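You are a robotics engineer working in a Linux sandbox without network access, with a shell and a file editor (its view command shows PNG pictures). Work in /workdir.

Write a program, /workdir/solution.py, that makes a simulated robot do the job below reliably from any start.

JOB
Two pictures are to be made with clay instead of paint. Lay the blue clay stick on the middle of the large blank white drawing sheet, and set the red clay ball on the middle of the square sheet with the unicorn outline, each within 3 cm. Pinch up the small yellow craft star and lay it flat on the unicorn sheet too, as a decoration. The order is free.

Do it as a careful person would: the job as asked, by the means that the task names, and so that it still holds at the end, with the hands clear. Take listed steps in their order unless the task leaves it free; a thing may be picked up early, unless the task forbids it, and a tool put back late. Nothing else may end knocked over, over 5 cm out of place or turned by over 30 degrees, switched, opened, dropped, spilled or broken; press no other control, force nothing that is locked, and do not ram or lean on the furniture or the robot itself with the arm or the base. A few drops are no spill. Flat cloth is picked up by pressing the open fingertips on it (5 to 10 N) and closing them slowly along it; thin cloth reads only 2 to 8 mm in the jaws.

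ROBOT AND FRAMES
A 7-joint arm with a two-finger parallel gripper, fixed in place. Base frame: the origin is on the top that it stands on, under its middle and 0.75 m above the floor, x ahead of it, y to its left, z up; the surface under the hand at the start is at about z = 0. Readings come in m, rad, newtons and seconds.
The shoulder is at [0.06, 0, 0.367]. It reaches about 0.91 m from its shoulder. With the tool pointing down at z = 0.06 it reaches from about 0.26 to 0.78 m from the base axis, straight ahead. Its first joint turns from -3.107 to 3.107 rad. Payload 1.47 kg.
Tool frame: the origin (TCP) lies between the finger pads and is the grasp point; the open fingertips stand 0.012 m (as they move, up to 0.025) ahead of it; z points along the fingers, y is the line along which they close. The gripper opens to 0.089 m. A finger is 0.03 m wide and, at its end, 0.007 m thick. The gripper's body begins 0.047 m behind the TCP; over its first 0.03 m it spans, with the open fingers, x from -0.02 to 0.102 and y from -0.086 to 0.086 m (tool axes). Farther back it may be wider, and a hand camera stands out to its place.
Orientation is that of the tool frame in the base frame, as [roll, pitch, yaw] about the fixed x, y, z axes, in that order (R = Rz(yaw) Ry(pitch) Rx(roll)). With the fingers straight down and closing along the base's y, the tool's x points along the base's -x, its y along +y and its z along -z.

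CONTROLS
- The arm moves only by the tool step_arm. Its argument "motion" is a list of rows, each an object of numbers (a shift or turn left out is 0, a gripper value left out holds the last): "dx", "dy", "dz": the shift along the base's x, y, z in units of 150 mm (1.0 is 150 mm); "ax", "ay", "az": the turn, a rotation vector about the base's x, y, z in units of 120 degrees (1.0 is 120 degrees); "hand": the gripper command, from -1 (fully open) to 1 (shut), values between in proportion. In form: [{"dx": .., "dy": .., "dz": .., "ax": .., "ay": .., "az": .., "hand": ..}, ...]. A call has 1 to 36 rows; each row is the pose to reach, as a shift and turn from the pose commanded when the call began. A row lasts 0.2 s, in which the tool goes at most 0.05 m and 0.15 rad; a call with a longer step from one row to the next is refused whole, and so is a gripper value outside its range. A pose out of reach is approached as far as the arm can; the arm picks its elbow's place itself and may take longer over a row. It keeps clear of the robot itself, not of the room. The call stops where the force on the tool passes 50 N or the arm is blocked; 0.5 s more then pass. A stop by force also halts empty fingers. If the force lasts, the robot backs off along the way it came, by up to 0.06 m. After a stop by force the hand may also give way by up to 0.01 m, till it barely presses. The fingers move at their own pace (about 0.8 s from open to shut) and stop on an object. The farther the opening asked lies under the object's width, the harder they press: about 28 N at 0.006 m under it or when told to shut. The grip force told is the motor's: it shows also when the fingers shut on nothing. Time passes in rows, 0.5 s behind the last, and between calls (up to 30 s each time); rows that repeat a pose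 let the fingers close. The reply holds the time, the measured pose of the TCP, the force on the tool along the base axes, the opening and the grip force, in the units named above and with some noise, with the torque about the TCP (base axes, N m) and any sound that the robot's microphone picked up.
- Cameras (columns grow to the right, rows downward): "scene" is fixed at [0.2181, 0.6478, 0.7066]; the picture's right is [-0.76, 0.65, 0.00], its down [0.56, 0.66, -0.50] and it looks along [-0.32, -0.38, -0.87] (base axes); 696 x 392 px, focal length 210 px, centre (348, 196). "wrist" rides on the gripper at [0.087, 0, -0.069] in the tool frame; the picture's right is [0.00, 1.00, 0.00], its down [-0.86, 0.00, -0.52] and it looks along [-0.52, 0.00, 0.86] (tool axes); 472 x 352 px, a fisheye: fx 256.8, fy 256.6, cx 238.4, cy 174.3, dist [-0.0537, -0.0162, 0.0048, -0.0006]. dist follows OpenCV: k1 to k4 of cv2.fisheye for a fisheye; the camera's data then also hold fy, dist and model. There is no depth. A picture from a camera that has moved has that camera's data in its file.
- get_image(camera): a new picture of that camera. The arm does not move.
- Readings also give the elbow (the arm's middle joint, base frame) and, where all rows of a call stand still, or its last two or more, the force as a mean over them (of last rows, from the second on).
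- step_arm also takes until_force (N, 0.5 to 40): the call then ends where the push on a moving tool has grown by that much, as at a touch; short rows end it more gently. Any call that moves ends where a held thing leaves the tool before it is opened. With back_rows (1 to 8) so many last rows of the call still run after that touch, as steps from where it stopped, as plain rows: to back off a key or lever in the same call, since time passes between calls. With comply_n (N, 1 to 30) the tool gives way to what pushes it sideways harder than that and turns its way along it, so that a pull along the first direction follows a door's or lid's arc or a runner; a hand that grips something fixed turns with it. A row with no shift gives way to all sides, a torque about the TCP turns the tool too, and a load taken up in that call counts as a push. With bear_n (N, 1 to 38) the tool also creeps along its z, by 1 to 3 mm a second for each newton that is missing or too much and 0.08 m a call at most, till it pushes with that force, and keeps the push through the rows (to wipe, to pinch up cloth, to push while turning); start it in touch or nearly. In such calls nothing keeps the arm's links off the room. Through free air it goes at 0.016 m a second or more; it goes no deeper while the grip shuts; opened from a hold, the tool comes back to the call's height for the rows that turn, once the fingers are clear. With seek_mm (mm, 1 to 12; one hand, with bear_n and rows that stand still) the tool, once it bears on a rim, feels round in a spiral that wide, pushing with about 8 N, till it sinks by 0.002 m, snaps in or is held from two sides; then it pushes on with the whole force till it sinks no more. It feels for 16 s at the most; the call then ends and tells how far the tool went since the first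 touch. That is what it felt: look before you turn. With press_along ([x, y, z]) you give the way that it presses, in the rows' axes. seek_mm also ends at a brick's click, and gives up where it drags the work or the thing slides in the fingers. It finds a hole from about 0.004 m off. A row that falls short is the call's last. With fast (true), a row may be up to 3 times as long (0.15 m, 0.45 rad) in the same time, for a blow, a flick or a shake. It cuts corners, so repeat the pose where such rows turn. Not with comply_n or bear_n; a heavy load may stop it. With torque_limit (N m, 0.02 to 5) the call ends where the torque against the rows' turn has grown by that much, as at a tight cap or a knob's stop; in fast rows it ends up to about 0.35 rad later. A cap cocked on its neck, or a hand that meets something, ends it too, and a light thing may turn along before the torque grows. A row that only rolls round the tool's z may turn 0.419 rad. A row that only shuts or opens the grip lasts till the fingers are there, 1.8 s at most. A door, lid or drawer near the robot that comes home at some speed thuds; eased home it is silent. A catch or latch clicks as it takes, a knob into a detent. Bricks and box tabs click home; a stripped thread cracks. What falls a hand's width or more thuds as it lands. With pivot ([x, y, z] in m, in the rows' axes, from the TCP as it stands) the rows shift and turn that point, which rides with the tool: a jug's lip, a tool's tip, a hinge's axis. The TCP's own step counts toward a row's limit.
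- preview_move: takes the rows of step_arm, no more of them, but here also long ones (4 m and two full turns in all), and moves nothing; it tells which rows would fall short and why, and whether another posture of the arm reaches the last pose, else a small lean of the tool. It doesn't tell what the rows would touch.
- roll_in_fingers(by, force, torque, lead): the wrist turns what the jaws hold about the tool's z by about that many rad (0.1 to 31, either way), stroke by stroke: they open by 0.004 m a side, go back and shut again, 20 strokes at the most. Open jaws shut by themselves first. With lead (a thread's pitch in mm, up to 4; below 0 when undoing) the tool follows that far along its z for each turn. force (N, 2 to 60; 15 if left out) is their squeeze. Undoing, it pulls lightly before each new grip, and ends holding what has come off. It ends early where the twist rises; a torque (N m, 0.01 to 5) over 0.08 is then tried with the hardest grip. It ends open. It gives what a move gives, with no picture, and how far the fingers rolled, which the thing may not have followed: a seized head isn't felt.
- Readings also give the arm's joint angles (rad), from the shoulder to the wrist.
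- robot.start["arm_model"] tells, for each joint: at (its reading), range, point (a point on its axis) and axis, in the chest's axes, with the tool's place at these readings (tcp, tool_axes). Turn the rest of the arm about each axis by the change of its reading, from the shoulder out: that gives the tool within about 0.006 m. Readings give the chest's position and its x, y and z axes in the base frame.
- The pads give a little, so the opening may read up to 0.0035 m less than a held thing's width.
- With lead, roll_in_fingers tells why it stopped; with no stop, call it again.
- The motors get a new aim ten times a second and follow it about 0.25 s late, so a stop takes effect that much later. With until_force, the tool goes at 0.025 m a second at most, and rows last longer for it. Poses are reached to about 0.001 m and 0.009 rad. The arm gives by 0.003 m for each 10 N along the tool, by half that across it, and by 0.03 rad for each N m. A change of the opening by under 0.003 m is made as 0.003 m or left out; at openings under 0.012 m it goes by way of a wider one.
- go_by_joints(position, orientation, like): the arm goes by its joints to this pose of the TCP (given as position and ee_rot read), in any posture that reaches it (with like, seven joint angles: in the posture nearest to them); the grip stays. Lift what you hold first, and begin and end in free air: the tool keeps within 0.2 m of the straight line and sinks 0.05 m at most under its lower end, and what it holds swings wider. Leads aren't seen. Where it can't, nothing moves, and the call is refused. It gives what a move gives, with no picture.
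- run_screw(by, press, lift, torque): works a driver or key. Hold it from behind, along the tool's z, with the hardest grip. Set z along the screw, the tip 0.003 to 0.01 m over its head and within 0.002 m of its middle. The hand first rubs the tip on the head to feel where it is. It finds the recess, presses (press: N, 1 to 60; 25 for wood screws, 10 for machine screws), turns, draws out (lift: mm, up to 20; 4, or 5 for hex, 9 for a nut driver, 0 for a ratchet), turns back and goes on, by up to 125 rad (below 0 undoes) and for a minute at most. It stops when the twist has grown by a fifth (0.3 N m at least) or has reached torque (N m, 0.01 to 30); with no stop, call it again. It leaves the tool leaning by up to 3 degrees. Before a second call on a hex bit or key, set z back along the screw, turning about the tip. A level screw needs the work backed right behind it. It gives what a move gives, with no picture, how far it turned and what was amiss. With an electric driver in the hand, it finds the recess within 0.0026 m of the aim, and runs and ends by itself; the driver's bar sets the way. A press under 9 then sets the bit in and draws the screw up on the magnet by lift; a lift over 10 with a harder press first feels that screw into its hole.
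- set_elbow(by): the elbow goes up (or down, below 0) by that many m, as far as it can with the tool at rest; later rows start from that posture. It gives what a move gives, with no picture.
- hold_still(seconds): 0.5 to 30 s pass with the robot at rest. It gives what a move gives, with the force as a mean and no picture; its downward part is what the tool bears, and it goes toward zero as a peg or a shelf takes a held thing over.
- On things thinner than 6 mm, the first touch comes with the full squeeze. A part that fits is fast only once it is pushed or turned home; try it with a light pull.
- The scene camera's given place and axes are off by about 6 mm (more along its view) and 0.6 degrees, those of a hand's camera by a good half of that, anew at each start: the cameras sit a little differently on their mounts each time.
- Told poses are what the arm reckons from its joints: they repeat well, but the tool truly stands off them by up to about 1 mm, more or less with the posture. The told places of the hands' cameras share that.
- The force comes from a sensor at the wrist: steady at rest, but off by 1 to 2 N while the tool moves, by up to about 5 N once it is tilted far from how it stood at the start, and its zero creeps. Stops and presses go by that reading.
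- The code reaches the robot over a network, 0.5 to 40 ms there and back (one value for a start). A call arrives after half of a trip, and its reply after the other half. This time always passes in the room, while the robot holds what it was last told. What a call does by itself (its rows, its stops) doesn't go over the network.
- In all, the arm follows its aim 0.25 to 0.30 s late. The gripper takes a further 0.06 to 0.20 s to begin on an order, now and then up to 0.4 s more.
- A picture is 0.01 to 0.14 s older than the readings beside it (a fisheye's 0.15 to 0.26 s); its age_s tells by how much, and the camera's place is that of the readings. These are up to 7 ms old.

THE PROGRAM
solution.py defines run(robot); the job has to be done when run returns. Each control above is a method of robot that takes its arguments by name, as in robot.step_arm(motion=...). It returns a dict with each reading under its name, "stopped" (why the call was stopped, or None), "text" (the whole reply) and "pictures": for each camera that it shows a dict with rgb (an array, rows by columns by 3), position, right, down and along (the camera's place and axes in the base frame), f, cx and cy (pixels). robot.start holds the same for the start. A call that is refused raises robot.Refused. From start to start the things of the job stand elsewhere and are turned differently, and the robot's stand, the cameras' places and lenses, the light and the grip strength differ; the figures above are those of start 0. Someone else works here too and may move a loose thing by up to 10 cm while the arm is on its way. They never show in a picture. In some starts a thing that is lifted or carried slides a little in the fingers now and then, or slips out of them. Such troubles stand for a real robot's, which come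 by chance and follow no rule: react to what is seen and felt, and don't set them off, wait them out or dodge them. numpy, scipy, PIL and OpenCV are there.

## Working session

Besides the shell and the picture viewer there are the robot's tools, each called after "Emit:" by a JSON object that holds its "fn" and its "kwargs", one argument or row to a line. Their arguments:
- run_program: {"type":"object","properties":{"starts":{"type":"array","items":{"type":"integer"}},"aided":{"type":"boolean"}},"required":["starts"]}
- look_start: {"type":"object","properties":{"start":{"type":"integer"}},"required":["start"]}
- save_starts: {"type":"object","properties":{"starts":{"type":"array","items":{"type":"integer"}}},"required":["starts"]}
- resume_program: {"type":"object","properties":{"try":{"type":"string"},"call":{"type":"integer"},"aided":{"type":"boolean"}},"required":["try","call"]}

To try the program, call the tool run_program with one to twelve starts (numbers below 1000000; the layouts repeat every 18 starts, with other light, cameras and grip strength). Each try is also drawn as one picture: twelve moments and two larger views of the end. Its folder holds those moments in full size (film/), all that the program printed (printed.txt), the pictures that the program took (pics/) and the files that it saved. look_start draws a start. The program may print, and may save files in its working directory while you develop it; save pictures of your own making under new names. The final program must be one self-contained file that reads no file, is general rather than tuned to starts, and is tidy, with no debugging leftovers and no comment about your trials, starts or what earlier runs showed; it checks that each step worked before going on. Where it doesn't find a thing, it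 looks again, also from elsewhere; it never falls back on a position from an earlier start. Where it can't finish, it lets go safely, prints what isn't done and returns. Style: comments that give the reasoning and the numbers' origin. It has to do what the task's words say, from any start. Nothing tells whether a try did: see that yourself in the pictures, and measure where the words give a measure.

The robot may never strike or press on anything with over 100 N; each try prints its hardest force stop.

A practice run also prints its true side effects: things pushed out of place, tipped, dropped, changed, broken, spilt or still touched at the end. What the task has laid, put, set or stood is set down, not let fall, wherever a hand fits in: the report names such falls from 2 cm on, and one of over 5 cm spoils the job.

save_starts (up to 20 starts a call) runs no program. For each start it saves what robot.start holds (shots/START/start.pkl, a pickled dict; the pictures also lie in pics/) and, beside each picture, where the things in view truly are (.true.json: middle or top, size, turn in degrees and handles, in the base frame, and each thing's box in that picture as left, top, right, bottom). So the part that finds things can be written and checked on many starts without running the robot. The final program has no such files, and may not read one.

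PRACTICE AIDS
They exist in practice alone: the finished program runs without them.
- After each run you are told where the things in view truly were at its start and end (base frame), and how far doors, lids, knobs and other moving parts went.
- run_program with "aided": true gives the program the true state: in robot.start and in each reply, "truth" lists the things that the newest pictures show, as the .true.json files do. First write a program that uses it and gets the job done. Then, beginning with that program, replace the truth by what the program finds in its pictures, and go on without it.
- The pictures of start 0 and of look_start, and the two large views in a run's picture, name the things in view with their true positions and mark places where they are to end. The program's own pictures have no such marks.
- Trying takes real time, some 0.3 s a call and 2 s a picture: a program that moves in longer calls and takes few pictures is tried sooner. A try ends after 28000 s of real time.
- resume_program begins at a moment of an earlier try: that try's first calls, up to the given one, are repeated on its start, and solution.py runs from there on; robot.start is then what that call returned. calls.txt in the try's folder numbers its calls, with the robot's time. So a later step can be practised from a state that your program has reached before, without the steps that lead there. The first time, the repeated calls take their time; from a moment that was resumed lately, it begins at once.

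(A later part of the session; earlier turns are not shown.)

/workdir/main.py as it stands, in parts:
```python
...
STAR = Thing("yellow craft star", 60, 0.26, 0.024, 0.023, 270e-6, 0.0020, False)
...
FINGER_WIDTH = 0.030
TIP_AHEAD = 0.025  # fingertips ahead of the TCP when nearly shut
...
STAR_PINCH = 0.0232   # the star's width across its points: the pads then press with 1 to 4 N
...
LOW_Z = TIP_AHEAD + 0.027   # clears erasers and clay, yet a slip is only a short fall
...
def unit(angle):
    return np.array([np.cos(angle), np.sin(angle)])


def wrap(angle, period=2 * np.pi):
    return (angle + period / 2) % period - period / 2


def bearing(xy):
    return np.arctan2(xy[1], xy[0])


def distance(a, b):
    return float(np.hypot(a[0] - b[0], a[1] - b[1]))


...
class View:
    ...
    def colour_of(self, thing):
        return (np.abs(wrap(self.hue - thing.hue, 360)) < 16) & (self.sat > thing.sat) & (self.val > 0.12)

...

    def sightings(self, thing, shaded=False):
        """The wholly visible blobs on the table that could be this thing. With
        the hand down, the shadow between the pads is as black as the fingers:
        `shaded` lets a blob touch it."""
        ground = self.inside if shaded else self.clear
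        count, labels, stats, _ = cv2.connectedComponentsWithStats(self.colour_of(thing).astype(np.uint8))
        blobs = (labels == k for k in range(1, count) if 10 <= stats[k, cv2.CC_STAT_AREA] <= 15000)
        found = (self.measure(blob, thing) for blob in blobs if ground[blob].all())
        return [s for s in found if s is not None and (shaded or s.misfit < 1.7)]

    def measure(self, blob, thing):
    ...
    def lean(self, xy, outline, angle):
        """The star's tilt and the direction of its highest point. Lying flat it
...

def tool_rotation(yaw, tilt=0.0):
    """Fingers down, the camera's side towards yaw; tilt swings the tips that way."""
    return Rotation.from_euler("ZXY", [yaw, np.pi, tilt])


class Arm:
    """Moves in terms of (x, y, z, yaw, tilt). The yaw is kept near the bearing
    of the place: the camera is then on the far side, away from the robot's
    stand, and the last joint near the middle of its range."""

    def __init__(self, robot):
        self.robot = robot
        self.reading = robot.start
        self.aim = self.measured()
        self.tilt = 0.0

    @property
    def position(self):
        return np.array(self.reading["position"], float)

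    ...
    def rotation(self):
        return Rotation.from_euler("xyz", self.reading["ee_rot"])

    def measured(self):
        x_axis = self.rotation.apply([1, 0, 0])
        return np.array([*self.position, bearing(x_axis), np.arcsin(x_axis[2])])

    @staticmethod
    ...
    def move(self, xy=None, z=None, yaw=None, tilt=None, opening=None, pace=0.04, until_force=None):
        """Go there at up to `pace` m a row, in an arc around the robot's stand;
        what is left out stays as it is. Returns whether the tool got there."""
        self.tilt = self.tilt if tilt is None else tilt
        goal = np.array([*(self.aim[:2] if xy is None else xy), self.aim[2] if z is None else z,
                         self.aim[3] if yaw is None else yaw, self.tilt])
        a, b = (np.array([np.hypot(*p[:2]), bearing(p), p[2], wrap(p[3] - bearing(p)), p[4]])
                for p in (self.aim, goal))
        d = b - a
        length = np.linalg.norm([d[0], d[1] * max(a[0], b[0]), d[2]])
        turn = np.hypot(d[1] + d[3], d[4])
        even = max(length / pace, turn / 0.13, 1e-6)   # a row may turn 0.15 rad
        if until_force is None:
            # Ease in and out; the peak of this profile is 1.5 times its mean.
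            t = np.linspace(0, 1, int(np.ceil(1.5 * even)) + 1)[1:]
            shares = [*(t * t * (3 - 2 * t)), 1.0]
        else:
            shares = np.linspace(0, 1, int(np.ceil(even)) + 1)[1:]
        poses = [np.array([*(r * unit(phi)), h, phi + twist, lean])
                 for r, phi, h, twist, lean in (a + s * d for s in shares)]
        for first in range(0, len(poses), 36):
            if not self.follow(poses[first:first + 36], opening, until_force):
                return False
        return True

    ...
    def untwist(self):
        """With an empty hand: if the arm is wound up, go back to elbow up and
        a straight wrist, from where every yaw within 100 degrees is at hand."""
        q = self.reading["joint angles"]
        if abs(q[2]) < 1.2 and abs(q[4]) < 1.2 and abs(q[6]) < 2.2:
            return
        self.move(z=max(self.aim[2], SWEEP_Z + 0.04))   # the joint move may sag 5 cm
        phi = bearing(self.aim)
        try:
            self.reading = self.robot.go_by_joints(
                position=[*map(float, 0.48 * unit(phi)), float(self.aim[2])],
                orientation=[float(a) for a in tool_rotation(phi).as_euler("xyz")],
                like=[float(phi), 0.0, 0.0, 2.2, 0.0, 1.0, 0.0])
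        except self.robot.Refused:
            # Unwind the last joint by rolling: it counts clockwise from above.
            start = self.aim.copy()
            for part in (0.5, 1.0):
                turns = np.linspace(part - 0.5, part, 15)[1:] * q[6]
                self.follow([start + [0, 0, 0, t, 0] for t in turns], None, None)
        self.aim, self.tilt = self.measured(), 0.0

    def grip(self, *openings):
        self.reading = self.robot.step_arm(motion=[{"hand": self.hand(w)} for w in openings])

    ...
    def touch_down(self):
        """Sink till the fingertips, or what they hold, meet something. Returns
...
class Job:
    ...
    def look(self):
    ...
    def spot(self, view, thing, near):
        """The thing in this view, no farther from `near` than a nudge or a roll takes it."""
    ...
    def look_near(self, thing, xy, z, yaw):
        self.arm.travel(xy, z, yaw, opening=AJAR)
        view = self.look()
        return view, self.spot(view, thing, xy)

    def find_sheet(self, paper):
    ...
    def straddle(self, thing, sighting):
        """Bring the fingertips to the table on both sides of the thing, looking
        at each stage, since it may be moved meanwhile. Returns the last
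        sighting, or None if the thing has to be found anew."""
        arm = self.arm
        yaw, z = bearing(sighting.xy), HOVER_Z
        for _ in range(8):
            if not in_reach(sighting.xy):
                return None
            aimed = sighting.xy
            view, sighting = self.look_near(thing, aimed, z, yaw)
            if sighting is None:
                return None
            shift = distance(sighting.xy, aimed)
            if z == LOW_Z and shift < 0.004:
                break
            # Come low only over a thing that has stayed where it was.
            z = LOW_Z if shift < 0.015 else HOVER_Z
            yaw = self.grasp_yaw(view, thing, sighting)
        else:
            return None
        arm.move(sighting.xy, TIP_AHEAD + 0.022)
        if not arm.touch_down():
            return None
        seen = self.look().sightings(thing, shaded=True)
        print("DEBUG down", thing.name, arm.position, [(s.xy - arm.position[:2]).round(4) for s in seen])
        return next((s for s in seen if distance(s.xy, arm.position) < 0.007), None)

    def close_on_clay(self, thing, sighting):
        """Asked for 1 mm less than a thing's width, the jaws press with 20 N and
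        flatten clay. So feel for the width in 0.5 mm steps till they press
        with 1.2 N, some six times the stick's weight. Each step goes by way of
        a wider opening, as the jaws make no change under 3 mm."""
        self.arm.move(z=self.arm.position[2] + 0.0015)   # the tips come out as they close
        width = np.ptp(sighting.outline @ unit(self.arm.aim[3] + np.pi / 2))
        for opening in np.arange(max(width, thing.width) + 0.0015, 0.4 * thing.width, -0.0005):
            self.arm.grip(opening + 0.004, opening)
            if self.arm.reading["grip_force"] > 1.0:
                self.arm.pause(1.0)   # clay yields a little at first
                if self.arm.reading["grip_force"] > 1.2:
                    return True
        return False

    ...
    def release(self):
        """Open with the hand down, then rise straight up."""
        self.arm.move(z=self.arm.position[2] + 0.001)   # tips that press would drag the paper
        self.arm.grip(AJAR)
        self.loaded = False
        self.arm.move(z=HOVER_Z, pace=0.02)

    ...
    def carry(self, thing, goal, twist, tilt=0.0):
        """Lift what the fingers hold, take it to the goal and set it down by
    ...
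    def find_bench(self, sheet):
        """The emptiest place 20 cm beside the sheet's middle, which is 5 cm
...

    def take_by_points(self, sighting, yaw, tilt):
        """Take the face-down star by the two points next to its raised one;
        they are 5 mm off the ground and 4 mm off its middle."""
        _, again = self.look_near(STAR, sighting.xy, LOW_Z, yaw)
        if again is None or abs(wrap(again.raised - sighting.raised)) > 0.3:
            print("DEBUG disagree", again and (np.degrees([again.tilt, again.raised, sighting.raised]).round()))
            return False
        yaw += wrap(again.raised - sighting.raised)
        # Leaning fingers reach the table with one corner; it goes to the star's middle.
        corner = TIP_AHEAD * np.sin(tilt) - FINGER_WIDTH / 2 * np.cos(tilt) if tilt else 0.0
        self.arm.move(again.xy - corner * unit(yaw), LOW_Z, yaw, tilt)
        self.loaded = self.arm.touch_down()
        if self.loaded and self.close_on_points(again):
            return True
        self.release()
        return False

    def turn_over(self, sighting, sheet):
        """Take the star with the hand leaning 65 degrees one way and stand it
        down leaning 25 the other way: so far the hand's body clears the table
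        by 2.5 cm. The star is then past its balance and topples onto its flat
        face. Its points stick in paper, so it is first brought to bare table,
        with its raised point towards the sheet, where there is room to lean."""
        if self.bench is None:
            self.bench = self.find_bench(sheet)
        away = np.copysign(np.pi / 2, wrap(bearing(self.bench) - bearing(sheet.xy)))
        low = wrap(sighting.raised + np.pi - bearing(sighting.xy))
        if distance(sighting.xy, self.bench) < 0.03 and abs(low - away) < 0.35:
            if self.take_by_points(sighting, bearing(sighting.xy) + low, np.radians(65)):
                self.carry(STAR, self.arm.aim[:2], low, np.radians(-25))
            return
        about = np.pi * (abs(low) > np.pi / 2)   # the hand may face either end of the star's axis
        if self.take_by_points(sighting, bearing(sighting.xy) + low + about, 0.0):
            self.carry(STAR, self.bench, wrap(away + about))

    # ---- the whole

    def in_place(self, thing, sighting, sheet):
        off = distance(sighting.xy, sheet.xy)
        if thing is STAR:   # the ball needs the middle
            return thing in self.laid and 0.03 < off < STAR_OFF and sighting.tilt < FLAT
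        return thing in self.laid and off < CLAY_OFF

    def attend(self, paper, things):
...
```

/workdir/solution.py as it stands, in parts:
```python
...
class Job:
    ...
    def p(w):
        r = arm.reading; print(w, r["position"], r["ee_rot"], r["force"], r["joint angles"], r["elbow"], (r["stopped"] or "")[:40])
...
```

Emit:
{"fn": "resume_program", "kwargs": {
  "try": "021_start5",
  "call": 232
}}

```text
start 5: the program ran to its end; ended at 352 s after 12 calls; force stops 0; side effects: unicorn sheet was pushed out of place; star yellow doesn't lie flat; picture: runs/025_start5/film.png
truly, at the start (base frame, m): clay stick middle [0.247, 0.502, 0.005]; drawing sheet middle [0.064, 0.616, 0.0], its own corners [[0.111, 0.44, 0.0], [0.245, 0.602, 0.0], [0.016, 0.791, 0.0], [-0.118, 0.629, 0.0]], 100% lying open; clay ball middle [0.473, 0.276, 0.008]; unicorn outline sheet middle [0.332, 0.347, 0.0], its own corners [[0.184, 0.339, 0.001], [0.34, 0.198, 0.0], [0.48, 0.354, 0.0], [0.324, 0.495, 0.0]], 100% lying open; craft star middle [0.46, 0.09, 0.003], turned 104.0 degrees; pencil tin lid middle [0.468, -0.112, 0.017], turned to -0.0 degrees (shut 0.0, open 115.0); pencil tin middle [0.47, -0.109, 0.008], turned -45.0 degrees; small rolling pin middle [0.369, -0.183, 0.015], turned -42.0 degrees; eraser middle [0.622, 0.014, 0.006], turned -45.0 degrees; rubber stamp middle [0.629, -0.233, 0.039], turned -35.0 degrees; clay ball middle [0.255, -0.168, 0.012]; sharpener switch middle [0.43, -0.386, 0.102], slid to 0.0 (shut 0.0, open 0.012); clay ball middle [0.231, -0.189, 0.013]; craft star middle [0.541, -0.304, 0.007], turned 29.0 degrees; modelling board middle [0.283, -0.262, 0.003], turned -43.0 degrees; craft star middle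 [0.516, -0.328, 0.007], turned 66.0 degrees
truly, at the end (base frame, m): clay stick middle [0.063, 0.618, 0.005]; drawing sheet middle [0.064, 0.616, 0.0], its own corners [[0.112, 0.44, 0.0], [0.245, 0.602, 0.0], [0.016, 0.791, 0.0], [-0.118, 0.629, 0.0]], 100% lying open; unicorn outline sheet middle [0.4, 0.296, 0.006], its own corners [[0.259, 0.341, 0.0], [0.356, 0.155, 0.0], [0.537, 0.251, 0.036], [0.444, 0.438, 0.011]], 100% lying open; craft star middle [0.439, 0.204, 0.005], turned -109.0 degrees; eraser middle [0.622, 0.014, 0.006], turned -45.0 degrees; pencil tin lid middle [0.468, -0.112, 0.017], turned to -0.0 degrees (shut 0.0, open 115.0); pencil tin middle [0.47, -0.109, 0.008], turned -45.0 degrees; small rolling pin middle [0.369, -0.183, 0.015], turned -42.0 degrees; paper sheet middle [0.111, 0.237, 0.0], its own corners [[0.078, 0.058, 0.0], [0.269, 0.147, 0.0], [0.143, 0.416, 0.0], [-0.047, 0.328, 0.0]], 100% lying open; rainbow outline sheet middle [0.76, -0.102, 0.0], its own corners [[0.612, -0.097, 0.0], [0.755, -0.251, 0.0], [0.909, -0.107, 0.0], [0.765, 0.046, 0.0]], 100% lying open; pale paper sheet middle [0.105, 0.268, 0.0], its own corners [[0.07, 0.09, 0.001], [0.262, 0.175, 0.001], [0.141, 0.447, 0.0], [-0.051, 0.361, 0.0]], 100% lying open; modelling board middle [0.283, -0.262, 0.003], turned -43.0 degrees; paper sheet middle [0.041, 0.181, 0.001], its own corners [[-0.088, 0.053, 0.0], [0.119, 0.017, 0.0], [0.169, 0.31, 0.001], [-0.038, 0.345, 0.001]], 100% lying open
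truly, parts that move: pencil tin lid turns from 0 (shut) to 115 (open) degrees: -0 at the start, -0 to -0 on the way, -0 at the end; sharpener switch slides from 0 (shut) to 12 (open) mm: 0 at the start, 0 to 0 on the way, 0 at the end
start [0.431, 0.1863, 0.0901] [-3.131, 0.007, 1.119] [-0.2, 0.0, -0.6] [0.353, 0.33, 0.101, 2.436, -0.075, 0.391, -0.602] [0.1931, 0.0551, 0.627] 
pinch [0.4311, 0.1863, 0.0873] [-3.131, -0.002, 1.112] [0.7, -0.1, -0.1] [0.347, 0.335, 0.105, 2.442, -0.068, 0.374, -0.602] [0.1951, 0.0552, 0.6271] 
there [0.4551, 0.1163, 0.0993] [-3.135, -0.002, -1.328] [0.2, 0.4, -0.1] [0.677, 0.307, -0.354, 2.463, 0.267, 0.396, 1.421] [0.1769, 0.071, 0.631] 
65 [0.4554, 0.1168, 0.0991] [-3.121, -1.131, -1.335] [-0.4, 0.4, -1.0] [1.522, 0.962, -0.801, 2.091, -0.363, 0.983, 2.388] [0.1101, 0.259, 0.505] 
88 [0.4556, 0.1164, 0.0994] [-3.063, -1.536, -1.391] [-0.2, 1.0, -0.8] [1.546, 1.279, -0.759, 1.845, -0.393, 1.3, 2.445] [0.103, 0.291, 0.4148] 
down [0.4555, 0.1156, 0.0749] [-3.061, -1.536, -1.393] [-0.5, 0.7, -0.4] [1.52, 1.337, -0.731, 1.796, -0.372, 1.299, 2.464] [0.11, 0.292, 0.3971] 
up [0.4552, 0.1156, 0.1494] [-3.07, -1.536, -1.384] [-0.6, 0.6, -1.0] [1.604, 1.162, -0.826, 1.939, -0.442, 1.311, 2.405] [0.0889, 0.284, 0.451] 
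back [0.4554, 0.1168, 0.1494] [-3.131, 0.0, -1.33] [0.5, 0.0, -0.5] [1.016, 0.183, -0.709, 2.463, 0.23, 0.539, 1.449] [0.1382, 0.0608, 0.6479]
```

```bash
cd /workdir && python3 - <<'E'
s=open('main.py').read()
def rep(a,b):
    global s
    assert s.count(a)==1,(s.count(a),a)
    s=s.replace(a,b)
def between(a,b,new):
    global s
    i=s.index(a); j=s.index(b,i)
    s=s[:i]+new+s[j:]
rep('''def tool_rotation(yaw, tilt=0.0):
    """Fingers down, the camera's side towards yaw; tilt swings the tips that way."""
    return Rotation.from_euler("ZXY", [yaw, np.pi, tilt])
''','''def tool_rotation(yaw, tilt=0.0, roll=0.0):
    """Fingers down, the camera's side towards yaw; tilt swings the tips that way."""
    return Rotation.from_euler("xyz", [np.pi + roll, -tilt, yaw])
''')
rep('''"""Moves in terms of (x, y, z, yaw, tilt). The yaw is kept near the bearing
    of the place: the camera is then on the far side, away from the robot's
    stand, and the last joint near the middle of its range."""''','''"""Moves in terms of (x, y, z, yaw, tilt, roll); the roll is always led back
    to 0, which keeps the fingertips level. The yaw is kept near the bearing of
    the place: the camera is then on the far side, away from the robot's stand,
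    and the last joint near the middle of its range."""''')
rep('''        x_axis = self.rotation.apply([1, 0, 0])
        return np.array([*self.position, bearing(x_axis), np.arcsin(x_axis[2])])
''','''        roll, pitch, yaw = self.reading["ee_rot"]
        return np.array([*self.position, yaw, -pitch, wrap(roll - np.pi)])
''')
rep("self.aim[3] if yaw is None else yaw, self.tilt])","self.aim[3] if yaw is None else yaw, self.tilt, 0.0])")
rep("wrap(p[3] - bearing(p)), p[4]])","wrap(p[3] - bearing(p)), *p[4:]])")
rep("turn = np.hypot(d[1] + d[3], d[4])","turn = np.hypot(d[1] + d[3], d[4]) + abs(d[5])")
rep('''phi + twist, lean])
                 for r, phi, h, twist, lean in''','''phi + twist, *lean])
                 for r, phi, h, twist, *lean in''')
rep("start + [0, 0, 0, t, 0] for","start + [0, 0, 0, t, 0, 0] for")
rep('''        """The wholly visible blobs on the table that could be this thing. With
        the hand down, the shadow between the pads is as black as the fingers:
        `shaded` lets a blob touch it."""
        ground = self.inside if shaded else self.clear
        count, labels, stats, _ = cv2.connectedComponentsWithStats(self.colour_of(thing).astype(np.uint8))
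        blobs = (labels == k for k in range(1, count) if 10 <= stats[k, cv2.CC_STAT_AREA] <= 15000)
        found = (self.measure(blob, thing) for blob in blobs if ground[blob].all())
        return [s for s in found if s is not None and (shaded or s.misfit < 1.7)]
''','''        """The wholly visible blobs that could be this thing. A misfit of 1.7
        takes a blob that is mostly surrounded by other things."""
        return [s for s in self.blobs(thing, self.clear) if s.misfit < 1.7]

    def sighting_at(self, thing, xy):
        """The thing right under the hand, or None. There it may touch the
        hand's shadow, which is as black as the fingers."""
        return next((s for s in self.blobs(thing, self.inside) if distance(s.xy, xy) < 0.007), None)

    def blobs(self, thing, ground):
        count, labels, stats, _ = cv2.connectedComponentsWithStats(self.colour_of(thing).astype(np.uint8))
        masks = (labels == k for k in range(1, count) if 10 <= stats[k, cv2.CC_STAT_AREA] <= 15000)
        return filter(None, (self.measure(blob, thing) for blob in masks if ground[blob].all()))
''')
rep("def sightings(self, thing, shaded=False):","def sightings(self, thing):")
rep("return view, self.spot(view, thing, xy)\n","return view, self.spot(view, thing, xy) or view.sighting_at(thing, xy)\n")
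between("        if not arm.touch_down():\n            return None\n        seen","    def close_on_clay",'''        return self.look().sighting_at(thing, arm.position) if arm.touch_down() else None

''')
between("    def take_by_points(","    # ---- the whole",'''    def take_by_points(self, sighting, yaw, tilt):
        """Take the face-down star by the two points next to its raised one.
        They are 5 mm off the ground, so the fingertips need not bear on it."""
        arm = self.arm
        _, again = self.look_near(STAR, sighting.xy, LOW_Z, yaw)
        if again is None or abs(wrap(again.raised - sighting.raised)) > 0.3:
            print("DEBUG disagree", again and (np.degrees([again.tilt, again.raised, sighting.raised]).round()))
            return False
        yaw += wrap(again.raised - sighting.raised)
        there = arm.move(again.xy - (corner_ahead(tilt) if tilt else 0) * unit(yaw), LOW_Z, yaw, tilt)
        if there and arm.touch_down():
            self.loaded = True
            arm.move(z=arm.position[2] + 0.001)
            arm.grip(0.029, STAR_PINCH)
            print("DEBUG points", tilt, arm.reading["grip_width"], arm.reading["grip_force"])
            if arm.reading["grip_force"] > 1.0:
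                return True
        self.release()
        return False

    def turn_over(self, sighting, sheet):
        """Take the star with the hand leaning 65 degrees one way and stand it
        down leaning 25 the other way: so far the hand's body clears the table
        by 2.5 cm. The star is then past its balance and topples onto its flat
        face. Its points stick in paper, so it is first brought to bare table,
        with its raised point towards the sheet, where there is room to lean."""
        if self.bench is None:
            self.bench = self.find_bench(sheet)
        away = np.copysign(np.pi / 2, wrap(bearing(self.bench) - bearing(sheet.xy)))
        ahead = bearing(sighting.xy)
        low = wrap(sighting.raised + np.pi - ahead)
        if distance(sighting.xy, self.bench) < 0.03 and abs(low - away) < 0.4:
            steep, shallow = np.radians([65, -25])
            if self.take_by_points(sighting, ahead + low, steep):
                self.carry(STAR, sighting.xy - corner_ahead(shallow) * unit(ahead + low), low, shallow)
        else:
            about = np.pi * (abs(low) > np.pi / 2)   # the hand may face either end of the star's axis
            if self.take_by_points(sighting, ahead + low + about, 0.0):
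                self.carry(STAR, self.bench, wrap(away + about))

''')
rep('''class Arm:''','''def corner_ahead(tilt):
    """How far the fingertips' corner away from the camera is ahead of the TCP,
    over the ground. At a steep tilt, only this corner reaches the table."""
    return TIP_AHEAD * np.sin(tilt) - FINGER_WIDTH / 2 * np.cos(tilt)


class Arm:''')
open('main.py','w').write(s)
E
cp main.py solution.py && python3 -c "import solution" && python3 -m pyflakes main.py
```

```text
python3.13: No module named pyflakes
```

Emit:
{"fn": "run_program", "kwargs": {
  "starts": [5,6,9,11,12,13]
}}

```text
start 5: the program ran to its end; ended at 177 s after 111 calls; force stops 0; side effects: none; picture: runs/026_start5/film.png
truly, at the start (base frame, m): clay stick middle [0.247, 0.502, 0.005]; drawing sheet middle [0.064, 0.616, 0.0], its own corners [[0.111, 0.44, 0.0], [0.245, 0.602, 0.0], [0.016, 0.791, 0.0], [-0.118, 0.629, 0.0]], 100% lying open; clay ball middle [0.473, 0.276, 0.008]; unicorn outline sheet middle [0.332, 0.347, 0.0], its own corners [[0.184, 0.339, 0.001], [0.34, 0.198, 0.0], [0.48, 0.354, 0.0], [0.324, 0.495, 0.0]], 100% lying open; craft star middle [0.46, 0.09, 0.003], turned 104.0 degrees; pencil tin lid middle [0.468, -0.112, 0.017], turned to -0.0 degrees (shut 0.0, open 115.0); pencil tin middle [0.47, -0.109, 0.008], turned -45.0 degrees; small rolling pin middle [0.369, -0.183, 0.015], turned -42.0 degrees; eraser middle [0.622, 0.014, 0.006], turned -45.0 degrees; rubber stamp middle [0.629, -0.233, 0.039], turned -35.0 degrees; clay ball middle [0.255, -0.168, 0.012]; sharpener switch middle [0.43, -0.386, 0.102], slid to 0.0 (shut 0.0, open 0.012); clay ball middle [0.231, -0.189, 0.013]; craft star middle [0.541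, -0.304, 0.007], turned 29.0 degrees; modelling board middle [0.283, -0.262, 0.003], turned -43.0 degrees; craft star middle [0.516, -0.328, 0.007], turned 66.0 degrees
truly, at the end (base frame, m): clay stick middle [0.064, 0.619, 0.005]; drawing sheet middle [0.064, 0.616, 0.0], its own corners [[0.112, 0.441, 0.0], [0.245, 0.602, 0.0], [0.016, 0.792, 0.0], [-0.117, 0.63, 0.0]], 100% lying open; clay ball middle [0.331, 0.345, 0.008]; unicorn outline sheet middle [0.333, 0.347, 0.0], its own corners [[0.185, 0.338, 0.001], [0.341, 0.198, 0.0], [0.481, 0.355, 0.0], [0.324, 0.495, 0.0]], 100% lying open; craft star middle [0.368, 0.313, 0.003], turned 133.0 degrees; pale paper sheet middle [0.105, 0.268, 0.0], its own corners [[0.07, 0.09, 0.001], [0.262, 0.175, 0.001], [0.141, 0.447, 0.0], [-0.051, 0.361, 0.0]], 100% lying open; paper sheet middle [0.111, 0.237, 0.0], its own corners [[0.078, 0.058, 0.0], [0.269, 0.147, 0.0], [0.143, 0.416, 0.0], [-0.047, 0.328, 0.0]], 100% lying open; paper sheet middle [0.041, 0.181, 0.001], its own corners [[-0.088, 0.053, 0.0], [0.119, 0.017, 0.0], [0.169, 0.31, 0.001], [-0.038, 0.345, 0.001]], 100% lying open; paper sheet middle [0.009, 0.251, 0.001], its own corners [[0.023, 0.07, 0.0], [0.185, 0.204, 0.001], [-0.006, 0.431, 0.008], [-0.167, 0.298, 0.001]], 100% lying open
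truly, parts that move: pencil tin lid turns from 0 (shut) to 115 (open) degrees: -0 at the start, -0 to -0 on the way, -0 at the end; sharpener switch slides from 0 (shut) to 12 (open) mm: 0 at the start, 0 to 0 on the way, 0 at the end
DEBUG sheet drawing sheet 2 [0.064 0.618] [0.89 0.31 0.51 0.84] 2.44 0.97 False
DEBUG carry True  0.0195 1.3
DEBUG carry True  0.0195 1.3
DEBUG sheet unicorn sheet 2 [0.332 0.348] [0.78 0.96 1.   0.99] 3.14 1.08 True
DEBUG tilt [0.461 0.09 ] [ 3. 14.]
DEBUG star 0.0243 2.6 [-0.1, -0.8, 4.9]
DEBUG carry True  0.0243 2.8
DEBUG carry True  0.0243 2.7
DEBUG tilt [0.368 0.314] [ 2. 43.]
DEBUG carry True  0.0176 2.1
DEBUG carry True  0.0176 1.5
DEBUG sheet drawing sheet 2 [0.064 0.618] [0.87 0.31 0.54 0.85] 2.41 1.08 False
DEBUG sheet unicorn sheet 2 [0.334 0.35 ] [0.78 0.95 1.   0.99] 3.13 1.2 True
Done: the blue clay stick is on the drawing sheet.
Done: the yellow craft star is on the unicorn sheet.
Done: the red clay ball is on the unicorn sheet.

start 6: the program ran to its end; ended at 258 s after 166 calls; force stops 0; side effects: none; picture: runs/026_start6/film.png
truly, at the start (base frame, m): clay stick middle [0.212, 0.467, 0.005]; drawing sheet middle [0.028, 0.58, 0.0], its own corners [[0.076, 0.405, 0.0], [0.21, 0.567, 0.0], [-0.019, 0.756, 0.0], [-0.153, 0.594, 0.0]], 100% lying open; clay ball middle [0.438, 0.241, 0.008]; unicorn outline sheet middle [0.297, 0.311, 0.0], its own corners [[0.149, 0.303, 0.001], [0.305, 0.163, 0.0], [0.445, 0.319, 0.0], [0.289, 0.46, 0.0]], 100% lying open; craft star middle [0.353, 0.014, 0.003], turned -156.0 degrees; pale paper sheet middle [0.07, 0.233, 0.0], its own corners [[0.034, 0.055, 0.001], [0.226, 0.14, 0.001], [0.105, 0.411, 0.0], [-0.086, 0.326, 0.0]], 100% lying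 open; paper sheet middle [0.076, 0.202, 0.0], its own corners [[0.043, 0.023, 0.0], [0.233, 0.112, 0.0], [0.108, 0.381, 0.0], [-0.082, 0.292, 0.0]], 100% lying open; paper sheet middle [0.006, 0.146, 0.001], its own corners [[-0.123, 0.017, 0.0], [0.084, -0.018, 0.0], [0.134, 0.274, 0.001], [-0.073, 0.31, 0.001]], 100% lying open; paper sheet middle [-0.026, 0.216, 0.001], its own corners [[-0.013, 0.034, 0.0], [0.149, 0.168, 0.001], [-0.041, 0.395, 0.008], [-0.202, 0.263, 0.001]], 100% lying open; paper sheet middle [-0.088, 0.187, 0.0], its own corners [[-0.082, 0.006, 0.0], [0.085, 0.132, 0.001], [-0.094, 0.369, 0.0], [-0.261, 0.242, 0.0]], 100% lying open
truly, at the end (base frame, m): clay stick middle [0.025, 0.582, 0.005]; drawing sheet middle [0.028, 0.581, 0.0], its own corners [[0.076, 0.405, 0.0], [0.209, 0.567, 0.0], [-0.02, 0.756, 0.0], [-0.153, 0.594, 0.0]], 100% lying open; clay ball middle [0.296, 0.31, 0.008]; unicorn outline sheet middle [0.298, 0.312, 0.0], its own corners [[0.15, 0.304, 0.001], [0.306, 0.163, 0.0], [0.446, 0.319, 0.0], [0.29, 0.46, 0.0]], 100% lying open; craft star middle [0.295, 0.263, 0.003], turned -114.0 degrees; pale paper sheet middle [0.07, 0.233, 0.0], its own corners [[0.034, 0.055, 0.001], [0.226, 0.14, 0.001], [0.105, 0.411, 0.0], [-0.086, 0.326, 0.0]], 100% lying open; paper sheet middle [0.076, 0.202, 0.0], its own corners [[0.043, 0.023, 0.0], [0.233, 0.112, 0.0], [0.108, 0.381, 0.0], [-0.082, 0.292, 0.0]], 100% lying open; paper sheet middle [0.006, 0.146, 0.001], its own corners [[-0.123, 0.017, 0.0], [0.084, -0.018, 0.0], [0.134, 0.274, 0.001], [-0.073, 0.31, 0.001]], 100% lying open; paper sheet middle [-0.026, 0.216, 0.001], its own corners [[-0.012, 0.034, 0.0], [0.149, 0.168, 0.001], [-0.041, 0.395, 0.008],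 [-0.202, 0.263, 0.001]], 100% lying open
truly, parts that move: pencil tin lid turns from 0 (shut) to 115 (open) degrees: -0 at the start, -0 to -0 on the way, -0 at the end
DEBUG sheet drawing sheet 2 [0.026 0.582] [0.82 0.42 0.43 0.69] 2.34 0.72 False
DEBUG carry True  0.0194 1.3
DEBUG carry True  0.0194 1.9
DEBUG sheet unicorn sheet 2 [0.296 0.312] [0.76 0.88 0.99 1.  ] 3.08 1.01 True
DEBUG tilt [0.355 0.014] [   1. -102.]
DEBUG star 0.0245 16.9 [-1.6, -0.3, 8.8]
DEBUG stop 98.8 stopped in row 4: the held thing left the tool; the commanded pose is now the measured one [0.3559 0.0122 0.0306] [ 0.356  0.012  0.023 -0.201  0.     0.   ] [ 0.356  0.012  0.052 -0.201  0.     0.   ] [0.279, 0.384, -0.044, 2.745, 0.84, 0.023, -0.401] [0.2131, 0.0411, 0.6188]
DEBUG carry False stopped in row 4: the held thing left the tool; th 0.023 0.0
DEBUG carry True  0.023 0.1
The yellow craft star slipped out; looking for it.
DEBUG tilt [0.355 0.015] [   2. -102.]
DEBUG star 0.0245 3.5 [-1.3, -1.1, 9.1]
DEBUG stop 138.1 stopped in row 6: the held thing left the tool; the commanded pose is now the measured one [0.3561 0.0137 0.0406] [ 0.356  0.013  0.025 -0.213 -0.    -0.001] [ 0.356  0.013  0.052 -0.213  0.     0.   ] [0.599, 0.37, -0.319, 2.726, 1.049, 0.133, -0.534] [0.195, 0.0722, 0.6221]
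DEBUG carry False stopped in row 6: the held thing left the tool; th 0.0227 0.1
DEBUG carry True  0.0227 0.1
The yellow craft star slipped out; looking for it.
DEBUG tilt [0.352 0.017] [   1. -171.]
DEBUG star 0.0245 2.4 [-0.7, 0.3, 2.0]
DEBUG carry True  0.0245 2.1
DEBUG carry True  0.0245 2.4
DEBUG tilt [0.296 0.263] [  2. -60.]
DEBUG carry True  0.0184 1.5
DEBUG carry True  0.0184 0.9
DEBUG sheet drawing sheet 2 [0.026 0.582] [0.87 0.4  0.44 0.71] 2.32 1.14 False
DEBUG sheet unicorn sheet 2 [0.298 0.314] [0.76 0.85 0.99 1.  ] 3.07 1.08 True
Done: the blue clay stick is on the drawing sheet.
Done: the yellow craft star is on the unicorn sheet.
Done: the red clay ball is on the unicorn sheet.

start 9: the program ran to its end; ended at 196 s after 134 calls; force stops 0; side effects: none; picture: runs/026_start9/film.png
truly, at the start (base frame, m): clay stick middle [0.247, 0.431, 0.005]; drawing sheet middle [0.064, 0.545, 0.0], its own corners [[0.111, 0.369, 0.0], [0.245, 0.531, 0.0], [0.016, 0.72, 0.0], [-0.118, 0.558, 0.0]], 100% lying open; clay ball middle [0.473, 0.206, 0.008]; unicorn outline sheet middle [0.332, 0.276, 0.0], its own corners [[0.184, 0.268, 0.001], [0.34, 0.128, 0.0], [0.481, 0.284, 0.0], [0.324, 0.424, 0.0]], 100% lying open; craft star middle [0.364, 0.083, 0.003], turned -127.0 degrees; eraser middle [0.622, -0.056, 0.006], turned -45.0 degrees; pencil tin lid middle [0.468, -0.183, 0.017], turned to -0.0 degrees (shut 0.0, open 115.0); pencil tin middle [0.47, -0.18, 0.008], turned -45.0 degrees; small rolling pin middle [0.369, -0.253, 0.015], turned -42.0 degrees; clay ball middle [0.255, -0.239, 0.012]; rubber stamp middle [0.629, -0.304, 0.039], turned -35.0 degrees; clay ball middle [0.231, -0.26, 0.013]; rainbow outline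 sheet middle [0.76, -0.173, 0.0], its own corners [[0.612, -0.168, 0.0], [0.755, -0.321, 0.0], [0.909, -0.178, 0.0], [0.765, -0.025, 0.0]], 100% lying open
truly, at the end (base frame, m): clay stick middle [0.063, 0.548, 0.005]; drawing sheet middle [0.064, 0.545, 0.0], its own corners [[0.111, 0.37, 0.0], [0.245, 0.531, 0.0], [0.017, 0.721, 0.0], [-0.117, 0.559, 0.0]], 100% lying open; clay ball middle [0.332, 0.277, 0.009]; unicorn outline sheet middle [0.333, 0.277, 0.0], its own corners [[0.185, 0.269, 0.001], [0.341, 0.128, 0.0], [0.481, 0.284, 0.0], [0.325, 0.425, 0.0]], 100% lying open; craft star middle [0.333, 0.228, 0.003], turned -105.0 degrees; pale paper sheet middle [0.105, 0.198, 0.0], its own corners [[0.07, 0.019, 0.001], [0.262, 0.105, 0.001], [0.141, 0.376, 0.0], [-0.051, 0.291, 0.0]], 100% lying open; paper sheet middle [0.111, 0.167, 0.0], its own corners [[0.079, -0.012, 0.0], [0.269, 0.076, 0.0], [0.143, 0.346, 0.0], [-0.047, 0.257, 0.0]], 100% lying open; paper sheet middle [0.041, 0.111, 0.001], its own corners [[-0.088, -0.018, 0.0], [0.119, -0.054, 0.0], [0.169, 0.239, 0.001], [-0.037, 0.275, 0.001]], 100% lying open; paper sheet middle [0.009, 0.18, 0.001], its own corners [[0.023, -0.001, 0.0], [0.185, 0.133, 0.001], [-0.006, 0.36, 0.008], [-0.167, 0.228, 0.001]], 100% lying open
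truly, parts that move: pencil tin lid turns from 0 (shut) to 115 (open) degrees: -0 at the start, -0 to -0 on the way, -0 at the end
DEBUG sheet drawing sheet 2 [0.064 0.548] [0.8  0.26 0.51 0.81] 2.32 0.94 False
DEBUG carry True  0.0197 1.5
DEBUG carry True  0.0197 1.5
DEBUG sheet unicorn sheet 2 [0.334 0.278] [0.78 0.95 0.96 0.99] 3.11 1.15 True
DEBUG tilt [0.367 0.082] [ 2. -1.]
DEBUG star 0.0245 1.3 [-1.2, -0.6, 7.7]
DEBUG stop 93.6 stopped in row 5: the held thing left the tool; the commanded pose is now the measured one [0.3666 0.0833 0.0364] [0.367 0.083 0.023 0.292 0.    0.   ] [0.367 0.083 0.052 0.292 0.    0.   ] [0.305, 0.361, -0.012, 2.745, 0.119, 0.037, -0.117] [0.2061, 0.045, 0.6229]
DEBUG carry False stopped in row 5: the held thing left the tool; th 0.0233 0.1
DEBUG carry True  0.0233 0.1
The yellow craft star slipped out; looking for it.
DEBUG tilt [0.366 0.086] [3. 0.]
DEBUG star 0.0245 8.5 [-1.4, -1.1, 6.8]
DEBUG carry True  0.0245 8.8
DEBUG carry True  0.0245 8.6
DEBUG tilt [0.336 0.229] [  6. -50.]
DEBUG carry True  0.0175 2.4
DEBUG carry True  0.018 1.6
DEBUG sheet drawing sheet 2 [0.064 0.548] [0.73 0.27 0.47 0.85] 2.23 0.95 False
DEBUG sheet unicorn sheet 2 [0.332 0.28 ] [0.77 0.96 0.98 0.97] 3.12 1.2 True
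Done: the blue clay stick is on the drawing sheet.
Done: the yellow craft star is on the unicorn sheet.
Done: the red clay ball is on the unicorn sheet.

start 11: the program ran to its end; ended at 285 s after 176 calls; force stops 0; side effects: none; picture: runs/026_start11/film.png
truly, at the start (base frame, m): clay stick middle [0.176, 0.502, 0.005]; drawing sheet middle [-0.007, 0.616, 0.0], its own corners [[0.041, 0.44, 0.0], [0.174, 0.602, 0.0], [-0.055, 0.791, 0.0], [-0.188, 0.629, 0.0]], 100% lying open; clay ball middle [0.402, 0.276, 0.008]; unicorn outline sheet middle [0.261, 0.347, 0.0], its own corners [[0.113, 0.339, 0.001], [0.269, 0.198, 0.0], [0.41, 0.354, 0.0], [0.254, 0.495, 0.0]], 100% lying open; craft star middle [0.524, 0.149, 0.003], turned -30.0 degrees; pencil tin lid middle [0.397, -0.112, 0.017], turned to -0.0 degrees (shut 0.0, open 115.0); eraser middle [0.552, 0.014, 0.006], turned -45.0 degrees; pencil tin middle [0.4, -0.109, 0.008], turned -45.0 degrees; rubber stamp middle [0.559, -0.233, 0.039], turned -35.0 degrees; small rolling pin middle [0.298, -0.183, 0.015], turned -42.0 degrees; rainbow outline sheet middle [0.689, -0.102, 0.0], its own corners [[0.541, -0.097, 0.0], [0.684, -0.251, 0.0], [0.838, -0.107, 0.0], [0.695, 0.046, 0.0]], 100% lying open; craft star middle [0.47, -0.304, 0.007], turned 29.0 degrees; craft star middle [0.5, -0.32, 0.007], turned -8.0 degrees; craft star middle [0.445, -0.328, 0.007], turned 66.0 degrees; sharpener switch middle [0.359, -0.386, 0.102], slid to 0.0 (shut 0.0, open 0.012); craft star middle [0.475, -0.331, 0.007], turned 140.0 degrees
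truly, at the end (base frame, m): clay stick middle [-0.006, 0.615, 0.005]; drawing sheet middle [-0.007, 0.616, 0.0], its own corners [[0.041, 0.44, 0.0], [0.175, 0.602, 0.0], [-0.054, 0.792, 0.0], [-0.188, 0.63, 0.0]], 100% lying open; clay ball middle [0.262, 0.344, 0.008]; unicorn outline sheet middle [0.262, 0.347, 0.0], its own corners [[0.114, 0.339, 0.001], [0.27, 0.198, 0.0], [0.41, 0.355, 0.0], [0.254, 0.495, 0.0]], 100% lying open; craft star middle [0.3, 0.309, 0.003], turned 1.0 degrees; pale paper sheet middle [0.035, 0.268, 0.0], its own corners [[-0.001, 0.09, 0.001], [0.191, 0.175, 0.001], [0.07, 0.447, 0.0], [-0.122, 0.361, 0.0]], 100% lying open; paper sheet middle [0.04, 0.237, 0.0], its own corners [[0.008, 0.058, 0.0], [0.198, 0.147, 0.0], [0.073, 0.416, 0.0], [-0.118, 0.328, 0.0]], 100% lying open; paper sheet middle [-0.03, 0.181, 0.001], its own corners [[-0.158, 0.053, 0.0], [0.049, 0.017, 0.0], [0.099, 0.31, 0.001], [-0.108, 0.345, 0.001]], 100% lying open; paper sheet middle [-0.062, 0.251, 0.001], its own corners [[-0.048, 0.07, 0.0], [0.114, 0.204, 0.001], [-0.076, 0.43, 0.008], [-0.237, 0.298, 0.001]], 100% lying open
truly, parts that move: pencil tin lid turns from 0 (shut) to 115 (open) degrees: -0 at the start, -0 to -0 on the way, -0 at the end; sharpener switch slides from 0 (shut) to 12 (open) mm: 0 at the start, 0 to 0 on the way, 0 at the end
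DEBUG sheet drawing sheet 2 [-0.008  0.616] [0.91 0.7  0.48 0.78] 2.66 1.08 False
DEBUG carry True  0.0196 1.7
DEBUG carry True  0.0196 1.4
DEBUG sheet unicorn sheet 2 [ 0.688 -0.1  ] [0.7  1.   0.98 0.89] 3.06 1.1 False
DEBUG sheet unicorn sheet 3 [ 0.688 -0.1  ] [0.61 0.98 0.96 0.9 ] 2.98 1.08 False
DEBUG sheet unicorn sheet 2 [0.262 0.346] [0.79 0.85 0.97 0.98] 3.08 0.85 True
DEBUG tilt [0.526 0.152] [ 1. 96.]
DEBUG star 0.0244 3.7 [0.2, 0.4, 5.0]
DEBUG stop 125.5 stopped in row 5: the held thing left the tool; the commanded pose is now the measured one [0.5264 0.1511 0.0379] [0.526 0.151 0.024 0.11  0.    0.   ] [0.526 0.151 0.052 0.11  0.    0.   ] [0.333, 0.625, -0.017, 2.136, 0.026, 0.375, 0.185] [0.263, 0.069, 0.574]
DEBUG carry False stopped in row 5: the held thing left the tool; th 0.0237 0.0
DEBUG carry True  0.0237 0.1
The yellow craft star slipped out; looking for it.
DEBUG tilt [0.525 0.149] [ 1. 24.]
DEBUG star 0.0244 16.5 [0.7, 0.4, 1.0]
DEBUG stop 164.7 stopped in row 2: the held thing left the tool; the commanded pose is now the measured one [0.5259 0.1483 0.0273] [0.525 0.148 0.023 0.112 0.    0.   ] [0.525 0.148 0.052 0.112 0.    0.   ] [0.335, 0.654, -0.023, 2.128, 0.04, 0.36, 0.168] [0.268, 0.0712, 0.5671]
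DEBUG carry False stopped in row 2: the held thing left the tool; th 0.0231 0.1
DEBUG carry True  0.0231 0.0
The yellow craft star slipped out; looking for it.
DEBUG tilt [0.525 0.148] [  1. -48.]
DEBUG star 0.0293 3.2 [0.0, -0.5, 3.6]
DEBUG stop 204.4 stopped in row 1: the held thing left the tool; the commanded pose is now the measured one [0.5264 0.1477 0.0252] [0.525 0.147 0.023 0.112 0.    0.   ] [0.525 0.147 0.052 0.112 0.    0.   ] [0.337, 0.661, -0.026, 2.124, 0.047, 0.358, 0.161] [0.269, 0.0721, 0.5661]
DEBUG carry False stopped in row 1: the held thing left the tool; th 0.0244 2.7
DEBUG carry True  0.0244 1.8
DEBUG tilt [0.299 0.312] [   1. -161.]
DEBUG carry True  0.0179 2.2
DEBUG carry True  0.0179 1.4
DEBUG sheet drawing sheet 2 [-0.008  0.616] [0.84 0.74 0.4  0.75] 2.55 1.18 False
DEBUG sheet unicorn sheet 2 [0.26  0.348] [0.78 0.33 0.96 0.82] 2.65 0.66 True
Done: the blue clay stick is on the drawing sheet.
Done: the yellow craft star is on the unicorn sheet.
Done: the red clay ball is on the unicorn sheet.

start 12: the program ran to its end; ended at 177 s after 109 calls; force stops 0; side effects: none; picture: runs/026_start12/film.png
truly, at the start (base frame, m): clay stick middle [0.177, 0.502, 0.005]; drawing sheet middle [-0.007, 0.616, 0.0], its own corners [[0.041, 0.44, 0.0], [0.175, 0.602, 0.0], [-0.054, 0.791, 0.0], [-0.188, 0.629, 0.0]], 100% lying open; clay ball middle [0.403, 0.276, 0.008]; unicorn outline sheet middle [0.262, 0.346, 0.0], its own corners [[0.113, 0.339, 0.001], [0.269, 0.198, 0.0], [0.41, 0.354, 0.0], [0.254, 0.495, 0.0]], 100% lying open; craft star middle [0.454, 0.283, 0.003], turned 161.0 degrees; pale paper sheet middle [0.035, 0.268, 0.0], its own corners [[-0.001, 0.09, 0.001], [0.191, 0.175, 0.001],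 [0.07, 0.447, 0.0], [-0.122, 0.361, 0.0]], 100% lying open; paper sheet middle [0.04, 0.237, 0.0], its own corners [[0.008, 0.058, 0.0], [0.198, 0.147, 0.0], [0.073, 0.416, 0.0], [-0.118, 0.328, 0.0]], 100% lying open; paper sheet middle [-0.062, 0.251, 0.001], its own corners [[-0.048, 0.07, 0.0], [0.114, 0.204, 0.001], [-0.076, 0.431, 0.008], [-0.237, 0.298, 0.001]], 100% lying open; paper sheet middle [-0.03, 0.181, 0.001], its own corners [[-0.158, 0.053, 0.0], [0.049, 0.017, 0.0], [0.099, 0.31, 0.001], [-0.108, 0.345, 0.001]], 100% lying open; paper sheet middle [-0.123, 0.223, 0.0], its own corners [[-0.117, 0.041, 0.0], [0.05, 0.168, 0.001], [-0.129, 0.405, 0.0], [-0.297, 0.278, 0.0]], 100% lying open; artificial succulent middle [-0.241, 0.415, 0.087], turned -45.0 degrees
truly, at the end (base frame, m): clay stick middle [-0.005, 0.618, 0.005]; drawing sheet middle [-0.007, 0.616, 0.0], its own corners [[0.041, 0.44, 0.0], [0.175, 0.602, 0.0], [-0.054, 0.791, 0.0], [-0.188, 0.63, 0.0]], 100% lying open; clay ball middle [0.265, 0.346, 0.008]; unicorn outline sheet middle [0.261, 0.346, 0.0], its own corners [[0.113, 0.338, 0.001], [0.269, 0.198, 0.0], [0.409, 0.354, 0.0], [0.253, 0.494, 0.0]], 100% lying open; craft star middle [0.312, 0.349, 0.003], turned 178.0 degrees; pale paper sheet middle [0.035, 0.268, 0.0], its own corners [[-0.001, 0.09, 0.001], [0.191, 0.175, 0.001], [0.07, 0.447, 0.0], [-0.122, 0.361, 0.0]], 100% lying open; paper sheet middle [0.04, 0.237, 0.0], its own corners [[0.008, 0.058, 0.0], [0.198, 0.147, 0.0], [0.073, 0.416, 0.0], [-0.118, 0.328, 0.0]], 100% lying open; paper sheet middle [-0.03, 0.181, 0.001], its own corners [[-0.158, 0.053, 0.0], [0.049, 0.017, 0.0], [0.099, 0.31, 0.001], [-0.108, 0.345, 0.001]], 100% lying open; paper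 sheet middle [-0.062, 0.251, 0.001], its own corners [[-0.048, 0.07, 0.0], [0.114, 0.204, 0.001], [-0.076, 0.431, 0.008], [-0.237, 0.298, 0.001]], 100% lying open
truly, parts that move: pencil tin lid turns from 0 (shut) to 115 (open) degrees: -0 at the start, -0 to -0 on the way, -0 at the end
DEBUG sheet drawing sheet 2 [-0.006  0.618] [0.64 0.46 0.52 0.83] 2.41 0.95 False
DEBUG carry True  0.0196 1.8
DEBUG carry True  0.0196 1.6
DEBUG sheet unicorn sheet 2 [0.264 0.348] [0.78 0.95 0.99 1.  ] 3.13 1.23 True
DEBUG tilt [0.455 0.283] [ 0. -1.]
DEBUG star 0.0245 10.2 [-0.5, -0.6, 5.4]
DEBUG carry True  0.0245 10.1
DEBUG carry True  0.0245 10.3
DEBUG tilt [0.313 0.35 ] [ 4. 16.]
DEBUG carry True  0.0178 2.0
DEBUG carry True  0.0178 2.1
DEBUG sheet drawing sheet 2 [-0.008  0.616] [0.78 0.44 0.54 0.77] 2.41 1.13 False
DEBUG sheet unicorn sheet 2 [0.262 0.346] [0.79 0.88 0.8  0.99] 3.0 1.35 True
Done: the blue clay stick is on the drawing sheet.
Done: the yellow craft star is on the unicorn sheet.
Done: the red clay ball is on the unicorn sheet.

start 13: the program ran to its end; ended at 191 s after 127 calls; force stops 0; side effects: none; picture: runs/026_start13/film.png
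truly, at the start (base frame, m): clay stick middle [0.283, 0.467, 0.005]; drawing sheet middle [0.099, 0.58, 0.0], its own corners [[0.147, 0.405, 0.0], [0.281, 0.567, 0.0], [0.051, 0.756, 0.0], [-0.082, 0.594, 0.0]], 100% lying open; clay ball middle [0.509, 0.241, 0.008]; unicorn outline sheet middle [0.368, 0.311, 0.0], its own corners [[0.219, 0.303, 0.001], [0.375, 0.163, 0.0], [0.516, 0.319, 0.0], [0.36, 0.46, 0.0]], 100% lying open; craft star middle [0.493, 0.193, 0.003], turned 81.0 degrees; pale paper sheet middle [0.141, 0.233, 0.0], its own corners [[0.105, 0.055, 0.001], [0.297, 0.14, 0.001], [0.176, 0.411, 0.0], [-0.016, 0.326, 0.0]], 100% lying open; paper sheet middle [0.146, 0.202, 0.0], its own corners [[0.114, 0.023, 0.0], [0.304, 0.112, 0.0], [0.179, 0.381, 0.0], [-0.012, 0.292, 0.0]], 100% lying open; paper sheet middle [0.044, 0.216, 0.001], its own corners [[0.058, 0.034, 0.0], [0.22, 0.168, 0.001], [0.03, 0.395, 0.008], [-0.131, 0.263, 0.001]], 100% lying open; paper sheet middle [0.076, 0.146, 0.001], its own corners [[-0.052, 0.017, 0.0], [0.155, -0.018, 0.0], [0.205, 0.274, 0.001], [-0.002, 0.31, 0.001]], 100% lying open; pencil middle [-0.096, 0.523, 0.003], turned 130.0 degrees; paper sheet middle [-0.017, 0.187, 0.0], its own corners [[-0.011, 0.006, 0.0], [0.156, 0.132, 0.001], [-0.023, 0.369, 0.0], [-0.191, 0.242, 0.0]], 100% lying open; artificial succulent middle [-0.135, 0.38, 0.087], turned -45.0 degrees
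truly, at the end (base frame, m): clay stick middle [0.1, 0.582, 0.005]; drawing sheet middle [0.099, 0.581, 0.0], its own corners [[0.146, 0.405, 0.0], [0.28, 0.567, 0.0], [0.051, 0.757, 0.0], [-0.083, 0.595, 0.0]], 100% lying open; clay ball middle [0.367, 0.309, 0.008]; unicorn outline sheet middle [0.368, 0.312, 0.0], its own corners [[0.22, 0.304, 0.001], [0.376, 0.164, 0.0], [0.516, 0.32, 0.0], [0.36, 0.46, 0.0]], 100% lying open; craft star middle [0.406, 0.275, 0.003], turned 93.0 degrees; pale paper sheet middle [0.141, 0.233, 0.0], its own corners [[0.105, 0.055, 0.001], [0.297, 0.14, 0.001], [0.176, 0.411, 0.0], [-0.016, 0.326, 0.0]], 100% lying open; paper sheet middle [0.146, 0.202, 0.0], its own corners [[0.114, 0.023, 0.0], [0.304, 0.112, 0.0], [0.179, 0.381, 0.0], [-0.012, 0.292, 0.0]], 100% lying open; paper sheet middle [0.076, 0.146, 0.001], its own corners [[-0.052, 0.017, 0.0], [0.155, -0.018, 0.0], [0.205, 0.274, 0.001], [-0.002, 0.31, 0.001]], 100% lying open; paper sheet middle [0.044, 0.216, 0.001], its own corners [[0.058, 0.034, 0.0], [0.22, 0.168, 0.001], [0.03, 0.395, 0.008], [-0.131, 0.263, 0.001]], 100% lying open
truly, parts that move: pencil tin lid turns from 0 (shut) to 115 (open) degrees: -0 at the start, -0 to -0 on the way, -0 at the end
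DEBUG sheet drawing sheet 2 [0.1   0.582] [0.54 0.27 0.5  0.87] 2.21 0.75 False
DEBUG carry True  0.0197 2.1
DEBUG carry True  0.0197 1.7
DEBUG sheet unicorn sheet 2 [0.368 0.312] [0.77 0.98 0.97 0.98] 3.12 1.18 True
DEBUG tilt [0.493 0.194] [ 1. -9.]
DEBUG star 0.0328 0.1 [-0.4, -0.4, 4.8]
No hold on the yellow craft star; trying again.
DEBUG stop 98.0 stopped in row 2: the held thing left the tool; the commanded pose is now the measured one [0.493  0.1927 0.0253] [0.493 0.193 0.023 0.152 0.    0.   ] [0.493 0.193 0.026 0.152 0.    0.   ] [0.792, 0.677, -0.321, 2.157, 0.552, 0.387, -0.133] [0.228, 0.1472, 0.5641]
DEBUG tilt [0.494 0.195] [  3. -10.]
DEBUG star 0.0319 2.4 [-1.7, -0.8, 8.3]
DEBUG stop 116.9 stopped in row 1: the held thing left the tool; the commanded pose is now the measured one [0.4938 0.1961 0.025 ] [ 0.494  0.196  0.025  0.771 -0.     0.   ] [0.494 0.196 0.052 0.771 0.    0.   ] [0.7, 0.66, -0.234, 2.162, 0.415, 0.36, -0.648] [0.236, 0.1321, 0.5671]
DEBUG carry False stopped in row 1: the held thing left the tool; th 0.0244 3.4
DEBUG carry True  0.0244 3.0
DEBUG tilt [0.406 0.276] [5. 3.]
DEBUG carry True  0.018 1.9
DEBUG carry True  0.018 1.7
DEBUG sheet drawing sheet 2 [0.1   0.582] [0.57 0.25 0.49 0.88] 2.14 0.88 False
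DEBUG sheet unicorn sheet 2 [0.368 0.314] [0.78 0.97 1.   0.96] 3.13 0.92 True
Done: the blue clay stick is on the drawing sheet.
Done: the yellow craft star is on the unicorn sheet.
Done: the red clay ball is on the unicorn sheet.
```

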